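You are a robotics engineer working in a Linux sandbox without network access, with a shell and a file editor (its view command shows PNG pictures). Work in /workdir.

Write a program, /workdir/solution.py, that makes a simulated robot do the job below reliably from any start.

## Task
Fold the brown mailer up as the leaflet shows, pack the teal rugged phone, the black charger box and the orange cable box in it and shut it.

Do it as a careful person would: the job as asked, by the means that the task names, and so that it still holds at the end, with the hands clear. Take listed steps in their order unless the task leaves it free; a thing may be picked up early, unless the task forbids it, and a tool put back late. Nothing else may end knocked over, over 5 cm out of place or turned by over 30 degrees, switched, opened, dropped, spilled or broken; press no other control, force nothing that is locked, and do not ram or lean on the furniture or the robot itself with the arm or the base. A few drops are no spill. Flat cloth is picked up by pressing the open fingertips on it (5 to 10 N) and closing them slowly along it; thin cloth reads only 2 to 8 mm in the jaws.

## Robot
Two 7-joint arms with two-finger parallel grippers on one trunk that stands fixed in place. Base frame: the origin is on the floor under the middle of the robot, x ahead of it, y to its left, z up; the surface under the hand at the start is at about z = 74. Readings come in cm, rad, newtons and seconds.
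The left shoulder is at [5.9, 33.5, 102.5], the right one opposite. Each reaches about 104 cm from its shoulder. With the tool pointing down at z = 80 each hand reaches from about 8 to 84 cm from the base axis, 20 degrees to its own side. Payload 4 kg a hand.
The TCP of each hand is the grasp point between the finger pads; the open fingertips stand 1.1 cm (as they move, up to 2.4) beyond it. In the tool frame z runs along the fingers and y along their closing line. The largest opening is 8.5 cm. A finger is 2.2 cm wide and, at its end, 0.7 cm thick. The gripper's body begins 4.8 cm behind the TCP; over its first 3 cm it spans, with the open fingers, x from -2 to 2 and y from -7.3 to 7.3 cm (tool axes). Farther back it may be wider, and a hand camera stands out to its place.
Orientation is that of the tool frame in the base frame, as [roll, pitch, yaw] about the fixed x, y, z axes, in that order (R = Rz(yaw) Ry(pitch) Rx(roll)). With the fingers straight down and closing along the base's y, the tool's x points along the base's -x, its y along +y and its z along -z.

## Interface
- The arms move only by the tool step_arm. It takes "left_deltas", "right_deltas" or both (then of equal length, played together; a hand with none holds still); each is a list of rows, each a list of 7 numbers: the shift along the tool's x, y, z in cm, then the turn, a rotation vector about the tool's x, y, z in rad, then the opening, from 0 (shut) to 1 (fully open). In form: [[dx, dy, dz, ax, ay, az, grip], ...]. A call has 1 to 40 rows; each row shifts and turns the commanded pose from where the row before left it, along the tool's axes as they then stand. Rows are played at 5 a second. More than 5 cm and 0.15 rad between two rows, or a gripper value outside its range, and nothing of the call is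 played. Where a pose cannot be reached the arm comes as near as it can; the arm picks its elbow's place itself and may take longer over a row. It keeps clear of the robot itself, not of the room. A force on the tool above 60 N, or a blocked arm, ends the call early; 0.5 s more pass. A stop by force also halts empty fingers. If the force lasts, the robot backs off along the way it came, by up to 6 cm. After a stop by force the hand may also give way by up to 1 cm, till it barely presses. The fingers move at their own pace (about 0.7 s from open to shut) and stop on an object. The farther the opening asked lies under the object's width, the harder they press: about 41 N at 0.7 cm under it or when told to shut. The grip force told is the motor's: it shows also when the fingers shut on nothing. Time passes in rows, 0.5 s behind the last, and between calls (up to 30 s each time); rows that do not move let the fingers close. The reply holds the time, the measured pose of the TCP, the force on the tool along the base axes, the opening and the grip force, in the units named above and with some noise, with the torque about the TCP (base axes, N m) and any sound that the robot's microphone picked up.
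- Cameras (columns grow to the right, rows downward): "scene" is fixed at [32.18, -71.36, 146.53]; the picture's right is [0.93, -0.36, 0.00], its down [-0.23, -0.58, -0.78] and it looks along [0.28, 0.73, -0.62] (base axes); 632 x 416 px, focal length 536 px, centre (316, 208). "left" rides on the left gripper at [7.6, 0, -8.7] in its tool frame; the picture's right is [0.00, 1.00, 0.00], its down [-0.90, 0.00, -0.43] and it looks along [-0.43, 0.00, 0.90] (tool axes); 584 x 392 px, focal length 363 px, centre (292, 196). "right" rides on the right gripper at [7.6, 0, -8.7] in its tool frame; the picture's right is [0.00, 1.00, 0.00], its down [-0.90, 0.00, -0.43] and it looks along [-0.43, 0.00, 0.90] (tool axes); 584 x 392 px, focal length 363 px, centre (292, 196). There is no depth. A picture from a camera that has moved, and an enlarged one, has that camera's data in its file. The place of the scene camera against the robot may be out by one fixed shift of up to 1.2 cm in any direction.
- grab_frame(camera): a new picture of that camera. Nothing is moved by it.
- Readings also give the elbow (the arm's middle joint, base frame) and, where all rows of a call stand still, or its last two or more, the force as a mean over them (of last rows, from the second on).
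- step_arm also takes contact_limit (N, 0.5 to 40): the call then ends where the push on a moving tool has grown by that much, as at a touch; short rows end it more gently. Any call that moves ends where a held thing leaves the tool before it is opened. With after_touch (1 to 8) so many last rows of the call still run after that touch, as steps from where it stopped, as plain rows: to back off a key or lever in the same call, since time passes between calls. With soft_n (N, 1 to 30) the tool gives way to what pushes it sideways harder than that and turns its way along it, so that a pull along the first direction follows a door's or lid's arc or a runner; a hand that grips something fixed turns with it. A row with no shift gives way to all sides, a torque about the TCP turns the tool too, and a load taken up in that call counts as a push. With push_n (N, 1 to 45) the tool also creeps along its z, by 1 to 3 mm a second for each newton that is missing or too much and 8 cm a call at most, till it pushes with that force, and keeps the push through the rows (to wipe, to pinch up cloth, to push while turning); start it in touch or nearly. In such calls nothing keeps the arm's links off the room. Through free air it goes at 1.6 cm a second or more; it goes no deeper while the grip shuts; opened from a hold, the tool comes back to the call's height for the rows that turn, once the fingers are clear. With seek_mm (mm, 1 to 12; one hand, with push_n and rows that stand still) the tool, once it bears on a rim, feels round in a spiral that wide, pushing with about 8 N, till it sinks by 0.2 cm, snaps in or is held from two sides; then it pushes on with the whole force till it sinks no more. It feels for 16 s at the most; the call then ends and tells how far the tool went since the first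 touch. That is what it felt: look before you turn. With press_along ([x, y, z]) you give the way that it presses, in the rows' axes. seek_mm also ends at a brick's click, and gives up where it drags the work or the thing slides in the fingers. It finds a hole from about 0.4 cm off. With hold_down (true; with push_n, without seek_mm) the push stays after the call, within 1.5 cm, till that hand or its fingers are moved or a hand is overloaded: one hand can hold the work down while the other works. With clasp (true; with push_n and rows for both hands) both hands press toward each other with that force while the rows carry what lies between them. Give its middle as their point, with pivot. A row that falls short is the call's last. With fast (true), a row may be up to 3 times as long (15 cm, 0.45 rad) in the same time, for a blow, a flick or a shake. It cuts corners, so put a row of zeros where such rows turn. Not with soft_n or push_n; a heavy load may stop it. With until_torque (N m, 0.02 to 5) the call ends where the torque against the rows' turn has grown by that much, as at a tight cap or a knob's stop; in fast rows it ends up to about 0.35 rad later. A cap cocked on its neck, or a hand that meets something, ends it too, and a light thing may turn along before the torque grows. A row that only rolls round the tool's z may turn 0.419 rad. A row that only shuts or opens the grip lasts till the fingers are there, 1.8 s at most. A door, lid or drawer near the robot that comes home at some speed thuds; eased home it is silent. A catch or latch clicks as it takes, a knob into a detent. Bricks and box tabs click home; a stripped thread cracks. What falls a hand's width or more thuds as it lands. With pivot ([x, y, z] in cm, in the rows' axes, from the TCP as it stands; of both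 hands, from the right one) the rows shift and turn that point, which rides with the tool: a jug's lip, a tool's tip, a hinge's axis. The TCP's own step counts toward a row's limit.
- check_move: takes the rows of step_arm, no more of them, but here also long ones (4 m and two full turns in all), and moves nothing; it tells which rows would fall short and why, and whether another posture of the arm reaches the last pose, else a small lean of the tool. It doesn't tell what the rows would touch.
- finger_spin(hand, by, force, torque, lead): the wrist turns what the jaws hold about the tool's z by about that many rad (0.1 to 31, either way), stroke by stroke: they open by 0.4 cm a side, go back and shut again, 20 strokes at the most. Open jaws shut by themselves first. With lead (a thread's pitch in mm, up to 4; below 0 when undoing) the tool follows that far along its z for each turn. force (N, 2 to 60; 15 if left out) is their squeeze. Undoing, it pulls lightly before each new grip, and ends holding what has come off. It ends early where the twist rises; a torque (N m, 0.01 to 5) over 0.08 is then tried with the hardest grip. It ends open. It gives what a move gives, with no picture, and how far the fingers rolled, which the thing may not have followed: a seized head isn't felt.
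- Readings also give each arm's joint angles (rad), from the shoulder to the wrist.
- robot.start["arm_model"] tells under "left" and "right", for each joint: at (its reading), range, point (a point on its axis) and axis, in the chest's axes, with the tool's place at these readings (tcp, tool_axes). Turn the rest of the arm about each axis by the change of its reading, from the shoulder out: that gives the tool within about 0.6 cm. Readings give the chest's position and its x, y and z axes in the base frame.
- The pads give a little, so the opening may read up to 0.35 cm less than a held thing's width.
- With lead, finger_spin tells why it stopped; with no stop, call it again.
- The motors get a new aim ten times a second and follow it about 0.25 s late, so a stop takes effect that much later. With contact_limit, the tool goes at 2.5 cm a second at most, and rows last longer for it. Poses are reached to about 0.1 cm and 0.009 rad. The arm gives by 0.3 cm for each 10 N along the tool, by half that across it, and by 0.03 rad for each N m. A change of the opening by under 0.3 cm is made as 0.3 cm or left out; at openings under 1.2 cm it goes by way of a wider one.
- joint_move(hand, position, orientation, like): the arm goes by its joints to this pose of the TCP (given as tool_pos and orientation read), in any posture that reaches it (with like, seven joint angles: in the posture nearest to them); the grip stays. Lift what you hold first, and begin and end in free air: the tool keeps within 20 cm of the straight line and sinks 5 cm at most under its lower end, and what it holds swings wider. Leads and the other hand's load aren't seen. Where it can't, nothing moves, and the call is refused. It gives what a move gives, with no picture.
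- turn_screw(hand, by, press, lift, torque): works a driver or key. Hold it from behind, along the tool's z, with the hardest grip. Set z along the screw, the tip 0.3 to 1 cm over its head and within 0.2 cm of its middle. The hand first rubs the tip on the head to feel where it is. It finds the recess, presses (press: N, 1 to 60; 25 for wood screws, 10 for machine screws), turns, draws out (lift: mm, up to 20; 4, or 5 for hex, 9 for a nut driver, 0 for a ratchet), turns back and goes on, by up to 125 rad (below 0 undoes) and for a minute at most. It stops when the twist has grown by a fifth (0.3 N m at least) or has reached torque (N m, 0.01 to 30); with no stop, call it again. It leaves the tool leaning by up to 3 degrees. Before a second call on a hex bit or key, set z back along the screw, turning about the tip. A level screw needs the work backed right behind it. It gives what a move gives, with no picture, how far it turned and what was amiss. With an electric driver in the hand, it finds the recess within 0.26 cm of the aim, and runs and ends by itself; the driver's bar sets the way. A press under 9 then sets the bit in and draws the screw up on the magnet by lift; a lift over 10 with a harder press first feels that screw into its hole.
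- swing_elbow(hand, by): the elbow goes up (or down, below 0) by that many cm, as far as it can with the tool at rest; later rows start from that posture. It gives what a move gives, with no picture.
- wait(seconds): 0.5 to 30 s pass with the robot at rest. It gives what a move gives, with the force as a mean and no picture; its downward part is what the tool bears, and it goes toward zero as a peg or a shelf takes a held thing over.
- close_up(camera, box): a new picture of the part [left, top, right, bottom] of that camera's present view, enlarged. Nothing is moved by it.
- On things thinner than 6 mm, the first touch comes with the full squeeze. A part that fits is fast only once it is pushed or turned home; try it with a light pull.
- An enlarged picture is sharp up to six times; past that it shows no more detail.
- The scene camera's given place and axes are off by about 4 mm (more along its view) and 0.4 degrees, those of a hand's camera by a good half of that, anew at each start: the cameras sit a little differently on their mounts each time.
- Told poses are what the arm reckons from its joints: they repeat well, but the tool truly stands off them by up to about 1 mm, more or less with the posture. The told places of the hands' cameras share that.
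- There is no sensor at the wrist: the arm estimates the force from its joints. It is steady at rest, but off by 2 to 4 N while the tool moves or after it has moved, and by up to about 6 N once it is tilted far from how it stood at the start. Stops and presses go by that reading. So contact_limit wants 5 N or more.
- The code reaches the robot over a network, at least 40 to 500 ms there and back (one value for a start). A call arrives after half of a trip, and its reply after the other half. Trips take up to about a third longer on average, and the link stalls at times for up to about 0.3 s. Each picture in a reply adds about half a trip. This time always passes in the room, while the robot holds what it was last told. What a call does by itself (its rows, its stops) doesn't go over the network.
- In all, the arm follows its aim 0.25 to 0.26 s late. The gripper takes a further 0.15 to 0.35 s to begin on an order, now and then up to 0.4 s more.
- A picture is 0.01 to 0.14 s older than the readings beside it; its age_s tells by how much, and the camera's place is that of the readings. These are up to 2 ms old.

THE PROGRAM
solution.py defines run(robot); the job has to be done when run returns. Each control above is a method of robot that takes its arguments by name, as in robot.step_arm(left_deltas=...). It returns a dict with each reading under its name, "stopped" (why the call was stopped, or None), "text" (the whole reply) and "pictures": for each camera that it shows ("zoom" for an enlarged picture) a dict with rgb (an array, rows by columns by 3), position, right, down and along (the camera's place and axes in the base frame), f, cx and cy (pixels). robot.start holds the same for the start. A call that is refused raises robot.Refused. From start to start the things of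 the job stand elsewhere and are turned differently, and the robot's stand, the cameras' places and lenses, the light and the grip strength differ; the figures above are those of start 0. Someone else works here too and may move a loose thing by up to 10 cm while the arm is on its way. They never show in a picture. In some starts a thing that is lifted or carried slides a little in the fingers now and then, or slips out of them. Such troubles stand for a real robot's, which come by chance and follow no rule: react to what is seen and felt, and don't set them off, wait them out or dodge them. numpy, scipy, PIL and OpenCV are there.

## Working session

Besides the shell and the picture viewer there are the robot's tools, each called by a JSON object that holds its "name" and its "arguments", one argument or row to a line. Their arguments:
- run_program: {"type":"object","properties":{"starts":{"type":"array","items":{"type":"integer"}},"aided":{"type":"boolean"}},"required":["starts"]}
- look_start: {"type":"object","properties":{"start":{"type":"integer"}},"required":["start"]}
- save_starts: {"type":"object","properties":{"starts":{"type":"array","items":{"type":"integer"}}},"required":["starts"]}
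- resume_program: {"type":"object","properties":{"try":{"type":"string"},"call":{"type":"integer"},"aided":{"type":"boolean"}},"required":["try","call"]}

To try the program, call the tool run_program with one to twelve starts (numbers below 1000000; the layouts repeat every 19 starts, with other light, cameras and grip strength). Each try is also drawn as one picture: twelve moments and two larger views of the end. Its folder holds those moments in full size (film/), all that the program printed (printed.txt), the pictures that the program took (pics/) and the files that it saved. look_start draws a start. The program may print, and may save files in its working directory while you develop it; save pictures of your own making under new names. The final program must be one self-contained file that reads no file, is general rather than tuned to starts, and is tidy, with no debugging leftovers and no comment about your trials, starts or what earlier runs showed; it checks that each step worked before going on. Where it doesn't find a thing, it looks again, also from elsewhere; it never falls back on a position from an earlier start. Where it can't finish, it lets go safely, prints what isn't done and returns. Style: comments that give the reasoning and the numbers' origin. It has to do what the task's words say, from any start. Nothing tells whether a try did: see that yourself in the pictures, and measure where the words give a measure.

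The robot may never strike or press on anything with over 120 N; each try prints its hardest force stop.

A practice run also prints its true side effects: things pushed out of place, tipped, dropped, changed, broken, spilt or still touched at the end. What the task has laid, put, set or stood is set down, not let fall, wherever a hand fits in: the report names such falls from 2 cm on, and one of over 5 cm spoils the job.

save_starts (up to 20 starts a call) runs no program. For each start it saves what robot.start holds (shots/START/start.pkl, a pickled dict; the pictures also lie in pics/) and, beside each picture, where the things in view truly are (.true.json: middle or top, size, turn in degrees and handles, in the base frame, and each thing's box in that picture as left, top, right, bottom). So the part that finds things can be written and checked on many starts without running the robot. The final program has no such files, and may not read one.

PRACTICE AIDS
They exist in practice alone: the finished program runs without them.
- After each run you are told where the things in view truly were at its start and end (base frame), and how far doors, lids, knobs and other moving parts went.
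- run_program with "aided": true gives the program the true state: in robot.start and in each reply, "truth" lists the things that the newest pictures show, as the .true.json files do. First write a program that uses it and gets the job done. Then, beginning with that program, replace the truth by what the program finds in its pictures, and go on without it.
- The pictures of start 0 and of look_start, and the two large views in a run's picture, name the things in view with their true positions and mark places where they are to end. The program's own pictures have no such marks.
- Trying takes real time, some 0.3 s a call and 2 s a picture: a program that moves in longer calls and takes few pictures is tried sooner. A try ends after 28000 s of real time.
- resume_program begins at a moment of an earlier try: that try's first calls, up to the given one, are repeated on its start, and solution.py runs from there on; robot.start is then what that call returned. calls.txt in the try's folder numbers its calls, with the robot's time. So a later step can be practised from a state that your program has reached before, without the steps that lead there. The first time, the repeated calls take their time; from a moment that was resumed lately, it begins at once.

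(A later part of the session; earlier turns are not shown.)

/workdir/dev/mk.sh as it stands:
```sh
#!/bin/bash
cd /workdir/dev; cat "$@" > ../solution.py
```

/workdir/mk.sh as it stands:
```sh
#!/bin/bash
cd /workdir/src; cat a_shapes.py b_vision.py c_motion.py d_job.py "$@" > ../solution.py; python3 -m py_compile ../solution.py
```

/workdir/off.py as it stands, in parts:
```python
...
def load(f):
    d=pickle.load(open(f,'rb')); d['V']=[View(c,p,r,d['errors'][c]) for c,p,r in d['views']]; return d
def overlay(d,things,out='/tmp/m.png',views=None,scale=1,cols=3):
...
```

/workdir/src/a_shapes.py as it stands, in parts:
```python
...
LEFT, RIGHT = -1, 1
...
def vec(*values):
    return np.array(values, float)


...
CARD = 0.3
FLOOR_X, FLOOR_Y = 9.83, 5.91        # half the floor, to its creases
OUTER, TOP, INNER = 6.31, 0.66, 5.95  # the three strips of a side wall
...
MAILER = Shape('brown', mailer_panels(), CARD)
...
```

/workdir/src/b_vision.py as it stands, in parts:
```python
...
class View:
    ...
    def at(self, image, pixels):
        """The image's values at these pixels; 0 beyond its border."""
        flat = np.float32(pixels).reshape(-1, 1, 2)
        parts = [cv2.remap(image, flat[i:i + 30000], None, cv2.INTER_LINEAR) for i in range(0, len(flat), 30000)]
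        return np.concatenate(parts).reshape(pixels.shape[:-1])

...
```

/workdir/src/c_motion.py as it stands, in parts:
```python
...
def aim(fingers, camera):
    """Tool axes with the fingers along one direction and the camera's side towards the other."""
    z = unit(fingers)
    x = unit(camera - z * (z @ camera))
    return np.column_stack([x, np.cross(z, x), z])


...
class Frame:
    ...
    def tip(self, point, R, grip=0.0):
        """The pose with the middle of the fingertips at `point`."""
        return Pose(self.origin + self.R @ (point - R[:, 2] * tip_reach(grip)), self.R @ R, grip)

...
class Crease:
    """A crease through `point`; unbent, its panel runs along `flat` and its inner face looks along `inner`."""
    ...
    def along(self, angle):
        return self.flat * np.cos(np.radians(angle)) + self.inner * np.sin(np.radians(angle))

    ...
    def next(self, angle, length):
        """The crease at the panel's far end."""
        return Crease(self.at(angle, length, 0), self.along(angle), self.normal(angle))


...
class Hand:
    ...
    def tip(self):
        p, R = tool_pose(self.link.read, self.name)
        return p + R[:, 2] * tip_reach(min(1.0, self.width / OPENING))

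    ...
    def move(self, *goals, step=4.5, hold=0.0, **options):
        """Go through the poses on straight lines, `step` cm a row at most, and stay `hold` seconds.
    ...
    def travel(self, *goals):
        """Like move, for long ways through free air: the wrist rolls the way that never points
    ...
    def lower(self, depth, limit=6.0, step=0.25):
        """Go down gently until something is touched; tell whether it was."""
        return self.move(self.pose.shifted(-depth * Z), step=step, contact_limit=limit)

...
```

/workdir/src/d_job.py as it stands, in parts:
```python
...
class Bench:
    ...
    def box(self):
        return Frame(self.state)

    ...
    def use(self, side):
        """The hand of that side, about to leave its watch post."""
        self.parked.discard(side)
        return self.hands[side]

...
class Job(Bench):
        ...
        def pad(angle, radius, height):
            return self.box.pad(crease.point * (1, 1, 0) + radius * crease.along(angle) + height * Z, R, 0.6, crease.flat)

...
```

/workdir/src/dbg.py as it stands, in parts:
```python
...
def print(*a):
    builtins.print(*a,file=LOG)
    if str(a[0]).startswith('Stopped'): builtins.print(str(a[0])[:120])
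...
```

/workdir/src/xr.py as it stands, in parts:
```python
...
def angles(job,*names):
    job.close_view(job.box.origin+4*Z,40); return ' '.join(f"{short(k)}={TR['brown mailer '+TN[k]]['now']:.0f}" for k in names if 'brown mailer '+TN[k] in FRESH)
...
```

{"name": "resume_program", "arguments": {
  "try": "040_start17",
  "call": 169,
  "aided": true
}}

```text
start 17: the program ran to its end; ended at 386 s after 28 calls; force stops 0; side effects: mailer is still touched; mailer right inner is still touched; picture: runs/041_start17/film.png
truly, at the start (base frame, cm): brown mailer middle [42.5, -5.8, 74.1], turned -86.0 degrees; teal rugged phone middle [55.8, 17.8, 74.8], turned 27.0 degrees; brown mailer inside top [42.9, -5.8, 74.3], turned -86.0 degrees; black charger box middle [63.3, -24.7, 75.3], turned 176.0 degrees; orange cable box middle [49.5, -37.5, 74.9], turned 96.0 degrees; brown mailer left wall top middle [41.3, 10.7, 74.1], turned to -0.0 degrees (shut 90.0, open 0.0); brown mailer left outer wall middle [41.5, 7.2, 74.1], turned to -0.0 degrees (shut 90.0, open 0.0); brown mailer left inner wall middle [41.0, 14.1, 74.1], turned to 0.0 degrees (shut 90.0, open 0.0); brown mailer right inner wall middle [44.0, -25.6, 74.1], turned to 0.0 degrees (shut 90.0, open 0.0); brown mailer left back ear middle [50.5, 7.0, 74.1], turned to 0.0 degrees (shut 90.0, open 0.0); brown mailer right wall top middle [43.8, -22.2, 74.1], turned to 0.0 degrees (shut 90.0, open 0.0); brown mailer right outer wall middle [43.5, -18.7, 74.1], turned to -0.0 degrees (shut 90.0, open 0.0); brown mailer left front ear middle [32.7, 5.6, 74.1], turned to -0.0 degrees (shut 90.0, open 0.0); brown mailer right back ear middle [52.3, -17.2, 74.1], turned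 to -0.0 degrees (shut 90.0, open 0.0); brown mailer left lid wing middle [59.6, 6.6, 74.1], turned to 0.0 degrees (shut 90.0, open 0.0); brown mailer right front ear middle [34.5, -18.5, 74.1], turned to -0.0 degrees (shut 90.0, open 0.0)
truly, at the end (base frame, cm): brown mailer middle [48.2, -3.9, 74.1], turned -88.0 degrees; teal rugged phone middle [56.5, 18.1, 74.8], turned 23.0 degrees; brown mailer inside top [48.6, -3.9, 74.3], turned -88.0 degrees; black charger box middle [63.3, -24.7, 75.3], turned 176.0 degrees; orange cable box middle [49.5, -37.5, 74.9], turned 96.0 degrees; brown mailer right outer wall middle [48.5, -13.7, 77.3], turned to 90.2 degrees (shut 90.0, open 0.0); brown mailer right inner wall middle [48.5, -12.7, 77.8], turned to 122.6 degrees (shut 90.0, open 0.0); brown mailer right front ear middle [45.2, -13.5, 77.2], turned to 89.8 degrees (shut 90.0, open 0.0); brown mailer right wall top middle [48.5, -13.4, 80.7], turned to 48.0 degrees (shut 90.0, open 0.0); brown mailer right back ear middle [51.9, -13.3, 77.3], turned to 89.8 degrees (shut 90.0, open 0.0); brown mailer left inner wall middle [47.9, 5.3, 77.5], turned to 98.3 degrees (shut 90.0, open 0.0); brown mailer left outer wall middle [47.9, 6.0, 77.3], turned to 89.6 degrees (shut 90.0, open 0.0); brown mailer left wall top middle [47.9, 5.6, 80.5], turned to 80.9 degrees (shut 90.0, open 0.0); brown mailer left back ear middle [51.3, 5.7, 77.3], turned to 89.5 degrees (shut 90.0, open 0.0); brown mailer front wall middle [42.2, -4.1, 77.3], turned to 88.4 degrees (shut 90.0, open 0.0); brown mailer back wall middle [54.2, -3.7, 77.3], turned to 88.1 degrees (shut 90.0, open 0.0)
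truly, parts that move: brown mailer left wall top turns from 90 (shut) to 0 (open) degrees: -0 at the start, -0.1 to 97.6 on the way, 80.9 at the end; brown mailer left outer wall turns from 90 (shut) to 0 (open) degrees: -0 at the start, -0.1 to 90 on the way, 89.6 at the end; brown mailer left inner wall turns from 90 (shut) to 0 (open) degrees: 0 at the start, 0 to 110 on the way, 98.3 at the end; brown mailer right inner wall turns from 90 (shut) to 0 (open) degrees: 0 at the start, -0.1 to 139.9 on the way, 122.6 at the end; brown mailer left back ear turns from 90 (shut) to 0 (open) degrees: 0 at the start, -29.1 to 157.3 on the way, 89.5 at the end; brown mailer right wall top turns from 90 (shut) to 0 (open) degrees: 0 at the start, -0.2 to 58.2 on the way, 48 at the end; brown mailer right outer wall turns from 90 (shut) to 0 (open) degrees: -0 at the start, -0.1 to 90.5 on the way, 90.2 at the end; brown mailer left front ear turns from 90 (shut) to 0 (open) degrees: -0 at the start, -33.8 to 159.6 on the way, 89.5 at the end
```

```bash
cd /workdir && grep '^X' runs/041_start17/log.txt
```

```text
X start rt=2 ri=15  [-1. -0. -1.]
X rolled ro=83 rt=15 ri=102 rfe=92 rbe=89  [-0.  1.  2.]
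X 6.1 5.5 4.2 ro=88 rt=10 ri=105 rfe=92 rbe=89  [ 2. -1.  1.]
X 6.1 4 4.2 ro=88 rt=12 ri=119 rfe=92 rbe=89  [-0.  1.  2.]
X 7.2 4 3 ro=88 rt=10 ri=132 rfe=89 rbe=89  [-1. -1.  0.]
X 7.2 2.7 3 ro=90 rt=12 ri=140 rfe=90 rbe=90  [-1.  1.  2.]
X 8.15 2.7 2 ro=90 rt=24 ri=135 rfe=90 rbe=90  [-4.  1.  0.]
X 8.15 1.5 2 ro=90 rt=37 ri=130 rfe=90 rbe=90  [-3.  2.  0.]
X 8.7 1.5 1.4 ro=90 rt=46 ri=126 rfe=90 rbe=90  [-4.  1. -1.]
X 8.7 0.7 1.4 ro=90 rt=53 ri=122 rfe=90 rbe=90  [-1.  1.  1.]
X shut ro=90 rt=58 ri=121 rfe=90 rbe=90  [ 1. -1.  0.]
X open ro=90 rt=48 ri=123 rfe=90 rbe=90  [-1.  1.  0.]
```

```bash
cd /workdir && cat > src/x3.py <<'E'

def main(job):
    side=RIGHT; hand,box,out=job.use(side),job.box,side*X
    hand.pose=hand.pose._replace(grip=0.6)
    R = aim(vec(0, 0.08, -1), -Y)
    def A(tag): print('X',tag,angles(job,'right outer','right top','right inner','right front ear','right back ear'),job.link.heard,(box.R.T@hand.force).round(0))
    way = [(22, 13), (21.5, 7.5), (19, 7.5), (17, 8.5), (13, 8.6)]
    hand.move(*[box.pad(vec(x * side, -0.3, z), R, 0.73, -out) for x, z in way]); A('in')
    for x,z in ((10.7,8.5),(9.66,8.27),(8.87,7.6),(8.5,6.9),(8.3,6.5),(7,6.2),(6.3,5.3),(6.3,4.2),(6.4,2.4),(6.4,.7)):
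        hand.move(box.pad(vec(x*side,-.3,z),R,.73,-out),step=1); A(f'{x} {z}')
    for grip in (0.5, 0.35, 0.25, 0.17, 0, 0.3):
        hand.move(box.tip(vec(9.5 * side, -0.3, 0.7), R, grip), hold=0.4); A(grip)
E
./mk.sh dbg.py xr.py x3.py
```

```text
(no output)
```

{"name": "resume_program", "arguments": {
  "try": "040_start17",
  "call": 169,
  "aided": true
}}

```text
start 17: the program ran to its end; ended at 403 s after 36 calls; force stops 0; side effects: mailer is still touched; mailer right roll is still touched; mailer right inner is still touched; picture: runs/042_start17/film.png
truly, at the start (base frame, cm): brown mailer middle [42.5, -5.8, 74.1], turned -86.0 degrees; teal rugged phone middle [55.8, 17.8, 74.8], turned 27.0 degrees; brown mailer inside top [42.9, -5.8, 74.3], turned -86.0 degrees; black charger box middle [63.3, -24.7, 75.3], turned 176.0 degrees; orange cable box middle [49.5, -37.5, 74.9], turned 96.0 degrees; brown mailer left wall top middle [41.3, 10.7, 74.1], turned to -0.0 degrees (shut 90.0, open 0.0); brown mailer left outer wall middle [41.5, 7.2, 74.1], turned to -0.0 degrees (shut 90.0, open 0.0); brown mailer left inner wall middle [41.0, 14.1, 74.1], turned to 0.0 degrees (shut 90.0, open 0.0); brown mailer right inner wall middle [44.0, -25.6, 74.1], turned to 0.0 degrees (shut 90.0, open 0.0); brown mailer left back ear middle [50.5, 7.0, 74.1], turned to 0.0 degrees (shut 90.0, open 0.0); brown mailer right wall top middle [43.8, -22.2, 74.1], turned to 0.0 degrees (shut 90.0, open 0.0); brown mailer right outer wall middle [43.5, -18.7, 74.1], turned to -0.0 degrees (shut 90.0, open 0.0); brown mailer left front ear middle [32.7, 5.6, 74.1], turned to -0.0 degrees (shut 90.0, open 0.0); brown mailer right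 back ear middle [52.3, -17.2, 74.1], turned to -0.0 degrees (shut 90.0, open 0.0); brown mailer left lid wing middle [59.6, 6.6, 74.1], turned to 0.0 degrees (shut 90.0, open 0.0); brown mailer right front ear middle [34.5, -18.5, 74.1], turned to -0.0 degrees (shut 90.0, open 0.0)
truly, at the end (base frame, cm): brown mailer middle [48.2, -3.9, 74.1], turned -88.0 degrees; brown mailer inside top [48.6, -3.8, 74.3], turned -88.0 degrees; black charger box middle [63.3, -24.7, 75.3], turned 176.0 degrees; orange cable box middle [49.5, -37.5, 74.9], turned 96.0 degrees; brown mailer right outer wall middle [48.6, -14.8, 77.1], turned to 69.5 degrees (shut 90.0, open 0.0); brown mailer right inner wall middle [48.5, -12.9, 80.3], turned to 107.6 degrees (shut 90.0, open 0.0); brown mailer right front ear middle [45.1, -13.3, 77.2], turned to 92.2 degrees (shut 90.0, open 0.0); brown mailer right wall top middle [48.6, -16.0, 80.4], turned to 9.9 degrees (shut 90.0, open 0.0); brown mailer left inner wall middle [47.9, 5.3, 77.5], turned to 98.3 degrees (shut 90.0, open 0.0); brown mailer left outer wall middle [47.9, 6.0, 77.3], turned to 89.6 degrees (shut 90.0, open 0.0); brown mailer left wall top middle [47.9, 5.7, 80.5], turned to 80.9 degrees (shut 90.0, open 0.0); brown mailer front wall middle [42.2, -4.0, 77.3], turned to 88.4 degrees (shut 90.0, open 0.0); brown mailer back wall middle [54.2, -3.7, 77.3], turned to 89.2 degrees (shut 90.0, open 0.0); brown mailer right lid wing middle [54.2, -14.7, 86.3], turned to 9.4 degrees (shut 90.0, open 0.0); brown mailer lid middle [54.2, -3.7, 86.2], turned to 0.5 degrees (shut 90.0, open 0.0); mailer leaflet middle [82.6, -8.1, 87.3], turned -91.0 degrees
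truly, parts that move: brown mailer left wall top turns from 90 (shut) to 0 (open) degrees: -0 at the start, -0 to 80.9 on the way, 80.9 at the end; brown mailer left outer wall turns from 90 (shut) to 0 (open) degrees: -0 at the start, -0 to 89.6 on the way, 89.6 at the end; brown mailer left inner wall turns from 90 (shut) to 0 (open) degrees: 0 at the start, 0 to 98.4 on the way, 98.3 at the end; brown mailer right inner wall turns from 90 (shut) to 0 (open) degrees: 0 at the start, 0 to 107.6 on the way, 107.6 at the end; brown mailer left back ear turns from 90 (shut) to 0 (open) degrees: 0 at the start, 0 to 89.5 on the way, 89.5 at the end; brown mailer right wall top turns from 90 (shut) to 0 (open) degrees: 0 at the start, 0 to 14.5 on the way, 9.9 at the end; brown mailer right outer wall turns from 90 (shut) to 0 (open) degrees: -0 at the start, -0 to 69.5 on the way, 69.5 at the end; brown mailer left front ear turns from 90 (shut) to 0 (open) degrees: -0 at the start, -0 to -0 on the way, -0 at the end
```

```bash
cd /workdir && grep '^X' runs/042_start17/log.txt
```

```text
X in ro=34 rt=14 ri=78 rfe=92 rbe=87  [2. 1. 1.]
X 10.7 8.5 ro=48 rt=14 ri=84 rfe=92 rbe=87  [ 1. -0.  1.]
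X 9.66 8.27 ro=54 rt=14 ri=86 rfe=92 rbe=87  [2. 1. 2.]
X 8.87 7.6 ro=59 rt=13 ri=93 rfe=92 rbe=87  [2. 0. 2.]
X 8.5 6.9 ro=60 rt=13 ri=101 rfe=92 rbe=87  [2. 0. 2.]
X 8.3 6.5 ro=61 rt=13 ri=105 rfe=92 rbe=87  [2. 1. 2.]
X 7 6.2 ro=63 rt=13 ri=105 rfe=92 rbe=92  [3. 1. 2.]
X 6.3 5.3 ro=68 rt=11 ri=106 rfe=95 rbe=116  [ 6. -1. 12.]
X 6.3 4.2 ro=68 rt=11 ri=107 rfe=92 rbe=117  [ 3.  0. 11.]
X 6.4 2.4 ro=68 rt=10 ri=107 rfe=92 rbe=114  [1. 0. 6.]
X 6.4 0.7 ro=68 rt=10 ri=107 rfe=92 rbe=112  [ 4. -1. 24.]
X 0.5 ro=68 rt=10 ri=107 rfe=92 rbe=112  [ 3.  1. 18.]
X 0.35 ro=68 rt=10 ri=107 rfe=92 rbe=112  [ 2.  1. 14.]
X 0.25 ro=69 rt=10 ri=108 rfe=92 rbe=112  [ 2.  1. 14.]
X 0.17 ro=69 rt=10 ri=108 rfe=92 rbe=110  [ 2.  1. 15.]
X 0 ro=69 rt=10 ri=108 rfe=92 rbe=107  [ 2.  1. 15.]
X 0.3 ro=70 rt=10 ri=108 rfe=92 rbe=101  [ 1.  1. 14.]
```

```bash
cd /workdir && python3 res.py 040 17 162 -1 >/dev/null; cat > src/x3.py <<'E'

def main(job):
    side=RIGHT; hand,box,out=job.use(side),job.box,side*X
    def A(tag): print('X',tag,angles(job,'right outer','right top','right inner'),job.link.heard,(box.R.T@hand.force).round(0))
    wall = Crease((FLOOR_X * side, 0, CARD / 2), out); crease=wall.next(0, OUTER + TOP / 2); length=INNER+TOP/2
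    R = aim(-Z - 0.12 * crease.flat, -Y)
    def pad(angle, radius, height):
        return box.pad(crease.point * (1, 1, 0) + radius * crease.along(angle) + height * Z, R, 0.6, crease.flat)
    hand.travel(pad(0, length + 0.8, 9))
    hand.move(pad(0, length + 0.7, 0.6))
    hand.lower(1.2, limit=5, step=0.2)
    table = 0.6 + (hand.pose.p - pad(0, length, 0.6).p)[2]
    hand.move(pad(0, length - 1, table - 0.12), step=0.6)
    for a in (3, 6, 10, 15, 21, 28, 35, 42):
        hand.move(pad(a, length - 1, table + 0.6 * np.sin(np.radians(a)))); A(a)
    hand.move(box.pad(vec(23.6 * side, 0, 3), R, 0.6, out), box.pad(vec(23.6 * side, 0, 0.15), R, 0.6, out)); A('free')
    def push(outer, inner, overlap=0.9):
        return box.pad(wall.next(outer, OUTER + TOP / 2).at(inner, INNER) + overlap * R[:, 2], R, 0.6, out)
    for p in ((0,10),(0,20),(3,32),(12,36),(25,36),(40,34),(55,30,1.2),(70,25,1.5),(86,20,1.5),(70,15,1.5),(55,5,1.5)):
        hand.move(push(*p)); A(p)
    hand.move(box.pad(vec(21 * side, 0, 9), R, 0.6, out), box.pad(vec(22 * side, 0, 13), R, 0.6, out)); A('free')
    R = aim(vec(0, 0.08, -1), -Y)
    way = [(22, 13), (21.5, 7.5), (19, 7.5), (17, 9), (14, 10.5), (10.8, 11), (9.3, 10.7), (7.7, 9.8), (6.5, 8.4),(6, 6.9), (6.1, 5.5), (6.3, 4.2), (6.4, 3), (6.4, 1.8), (6.4, 0.7)]
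    for x,z in way: hand.move(box.pad(vec(x * side, -0.3, z), R, 0.73, -out)); A((x,z))
    for grip in (0.5, 0.35, 0.25, 0.17, 0, 0.3):
        hand.move(box.tip(vec(9.5 * side, -0.3, 0.7), R, grip), hold=0.4); A(grip)
E
./mk.sh dbg.py xr.py x3.py
```

```text
(no output)
```

{"name": "resume_program", "arguments": {
  "try": "040_start17",
  "call": 162,
  "aided": true
}}

```text
start 17: the program ran to its end; ended at 403 s after 92 calls; force stops 0; side effects: mailer is still touched; mailer front is still touched; picture: runs/043_start17/film.png
truly, at the start (base frame, cm): brown mailer middle [42.5, -5.8, 74.1], turned -86.0 degrees; teal rugged phone middle [55.8, 17.8, 74.8], turned 27.0 degrees; brown mailer inside top [42.9, -5.8, 74.3], turned -86.0 degrees; black charger box middle [63.3, -24.7, 75.3], turned 176.0 degrees; orange cable box middle [49.5, -37.5, 74.9], turned 96.0 degrees; brown mailer left wall top middle [41.3, 10.7, 74.1], turned to -0.0 degrees (shut 90.0, open 0.0); brown mailer left outer wall middle [41.5, 7.2, 74.1], turned to -0.0 degrees (shut 90.0, open 0.0); brown mailer left inner wall middle [41.0, 14.1, 74.1], turned to 0.0 degrees (shut 90.0, open 0.0); brown mailer right inner wall middle [44.0, -25.6, 74.1], turned to 0.0 degrees (shut 90.0, open 0.0); brown mailer left back ear middle [50.5, 7.0, 74.1], turned to 0.0 degrees (shut 90.0, open 0.0); brown mailer right wall top middle [43.8, -22.2, 74.1], turned to 0.0 degrees (shut 90.0, open 0.0); brown mailer right outer wall middle [43.5, -18.7, 74.1], turned to -0.0 degrees (shut 90.0, open 0.0); brown mailer left front ear middle [32.7, 5.6, 74.1], turned to -0.0 degrees (shut 90.0, open 0.0); brown mailer right back ear middle [52.3, -17.2, 74.1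], turned to -0.0 degrees (shut 90.0, open 0.0); brown mailer left lid wing middle [59.6, 6.6, 74.1], turned to 0.0 degrees (shut 90.0, open 0.0); brown mailer right front ear middle [34.5, -18.5, 74.1], turned to -0.0 degrees (shut 90.0, open 0.0)
truly, at the end (base frame, cm): brown mailer middle [48.2, -3.9, 74.1], turned -88.0 degrees; teal rugged phone middle [56.5, 18.1, 74.8], turned 23.0 degrees; brown mailer inside top [48.6, -3.9, 74.3], turned -88.0 degrees; black charger box middle [63.3, -24.7, 75.3], turned 176.0 degrees; orange cable box middle [49.5, -37.5, 74.9], turned 96.0 degrees; brown mailer right inner wall middle [48.5, -13.0, 77.5], turned to 98.2 degrees (shut 90.0, open 0.0); brown mailer right outer wall middle [48.5, -13.7, 77.3], turned to 89.6 degrees (shut 90.0, open 0.0); brown mailer right front ear middle [45.2, -13.5, 77.2], turned to 89.5 degrees (shut 90.0, open 0.0); brown mailer right wall top middle [48.5, -13.4, 80.5], turned to 81.1 degrees (shut 90.0, open 0.0); brown mailer right back ear middle [51.8, -13.3, 77.2], turned to 89.5 degrees (shut 90.0, open 0.0); brown mailer left inner wall middle [47.9, 5.3, 77.5], turned to 98.3 degrees (shut 90.0, open 0.0); brown mailer left outer wall middle [47.9, 6.0, 77.3], turned to 89.6 degrees (shut 90.0, open 0.0); brown mailer left wall top middle [47.9, 5.6, 80.5], turned to 81.0 degrees (shut 90.0, open 0.0); brown mailer left back ear middle [51.2, 5.7, 77.2], turned to 89.5 degrees (shut 90.0, open 0.0); brown mailer front wall middle [42.3, -4.1, 77.3], turned to 89.1 degrees (shut 90.0, open 0.0); brown mailer back wall middle [54.2, -3.7, 77.3], turned to 89.1 degrees (shut 90.0, open 0.0)
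truly, parts that move: brown mailer left wall top turns from 90 (shut) to 0 (open) degrees: -0 at the start, -0.1 to 97.6 on the way, 81 at the end; brown mailer left outer wall turns from 90 (shut) to 0 (open) degrees: -0 at the start, -0.1 to 90 on the way, 89.6 at the end; brown mailer left inner wall turns from 90 (shut) to 0 (open) degrees: 0 at the start, 0 to 110 on the way, 98.3 at the end; brown mailer right inner wall turns from 90 (shut) to 0 (open) degrees: 0 at the start, -0.1 to 99.5 on the way, 98.2 at the end; brown mailer left back ear turns from 90 (shut) to 0 (open) degrees: 0 at the start, -29.1 to 157.3 on the way, 89.5 at the end; brown mailer right wall top turns from 90 (shut) to 0 (open) degrees: 0 at the start, -0.3 to 98.2 on the way, 81.1 at the end; brown mailer right outer wall turns from 90 (shut) to 0 (open) degrees: -0 at the start, -0.1 to 90.4 on the way, 89.6 at the end; brown mailer left front ear turns from 90 (shut) to 0 (open) degrees: -0 at the start, -33.8 to 159.6 on the way, 89.5 at the end
```

```bash
cd /workdir && grep '^X' runs/043_start17/log.txt | tr -s ' ' | sed 's/\.\([] ]\)/\1/g; s/^X//' | paste - -
```

```text
 3 ro=-0 rt=2 ri=2 [15 2 -1]	 6 ro=-0 rt=3 ri=3 [14 2 -1]
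 10 ro=-0 rt=5 ri=6 [15 1 -0]	 15 ro=-0 rt=7 ri=8 [14 0 1]
 21 ro=-0 rt=10 ri=11 [14 0 2]	 28 ro=-0 rt=13 ri=15 [13 0 2]
 35 ro=-0 rt=14 ri=22 [13 -0 4]	 42 ro=-0 rt=13 ri=31 [11 -1 6]
 free ro=0 rt=-0 ri=10 [ 1 -1 1]	 (0, 10) ro=-0 rt=-0 ri=10 [ 9 -1 0]
 (0, 20) ro=-0 rt=4 ri=17 [ 7 -0 -1]	 (3, 32) ro=0 rt=11 ri=27 [ 5 -0 -0]
 (12, 36) ro=8 rt=14 ri=30 [ 4 1 -0]	 (25, 36) ro=20 rt=14 ri=31 [4 0 0]
 (40, 34) ro=37 rt=11 ri=28 [ 1 -1 0]	 (55, 30, 1.2) ro=52 rt=10 ri=26 [ 4 1 -0]
 (70, 25, 1.5) ro=70 rt=7 ri=21 [1 0 0]	 (86, 20, 1.5) ro=86 rt=6 ri=21 [ 2 -0 0]
 (70, 15, 1.5) ro=68 rt=3 ri=17 [-0 -0 1]	 (55, 5, 1.5) ro=50 rt=2 ri=15 [ 0 1 -0]
 free rt=1 ri=14 [-0 -0 -1]	 (22, 13) rt=1 ri=14 [-0 0 0]
 (21.5, 7.5) rt=1 ri=14 [1 0 1]	 (19, 7.5) ro=45 rt=2 ri=15 [2 0 0]
 (17, 9) ro=56 rt=2 ri=15 [ 1 -1 -1]	 (14, 10.5) ro=68 rt=3 ri=17 [ 2 -0 0]
 (10.8, 11) ro=83 rt=4 ri=18 [ 1 0 -0]	 (9.3, 10.7) ro=90 rt=5 ri=19 [ 2 0 -1]
 (7.7, 9.8) ro=90 rt=14 ri=30 [3 1 1]	 (6.5, 8.4) ro=90 rt=32 ri=35 [3 0 3]
 (6, 6.9) ro=90 rt=54 ri=36 [1 2 3]	 (6.1, 5.5) ro=90 rt=78 ri=33 [-0 -1 2]
 (6.3, 4.2) ro=90 rt=96 ri=32 [-0 1 4]	 (6.4, 3) ro=89 rt=98 ri=43 [0 1 3]
 (6.4, 1.8) ro=89 rt=98 ri=51 [-1 1 3]	 (6.4, 0.7) ro=89 rt=98 ri=55 [-1 1 2]
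 0.5 ro=89 rt=98 ri=63 [-3 -0 -0]	 0.35 ro=89 rt=95 ri=68 [-8 2 -2]
 0.25 ro=89 rt=85 ri=82 [-8 -0 0]	 0.17 ro=90 rt=80 ri=99 [1 0 0]
 0 ro=90 rt=81 ri=99 click, click [3 0 1]	 0.3 ro=90 rt=81 ri=98 click, click [-0 0 -1]
```

```bash
cd /workdir && cat > /tmp/f.py <<'E'
exec(open('/workdir/off.py').read())
for f in sorted(glob.glob('/workdir/runs/040_start18/look*.pkl')):
    d=pickle.load(open(f,'rb'))
    if d['n']==339: break
d=load(f); st=d['state']; print({k:round(v) for k,v in st.items() if k in('lid','back','flap','left wing','right wing')})
overlay(d,[(MAILER,st),(MAILER,{**st,'flap':35})],scale=0.8)
E
python3 /tmp/f.py
```

```text
{'back': 89, 'lid': 4, 'right wing': 90, 'left wing': 90, 'flap': 0}
```

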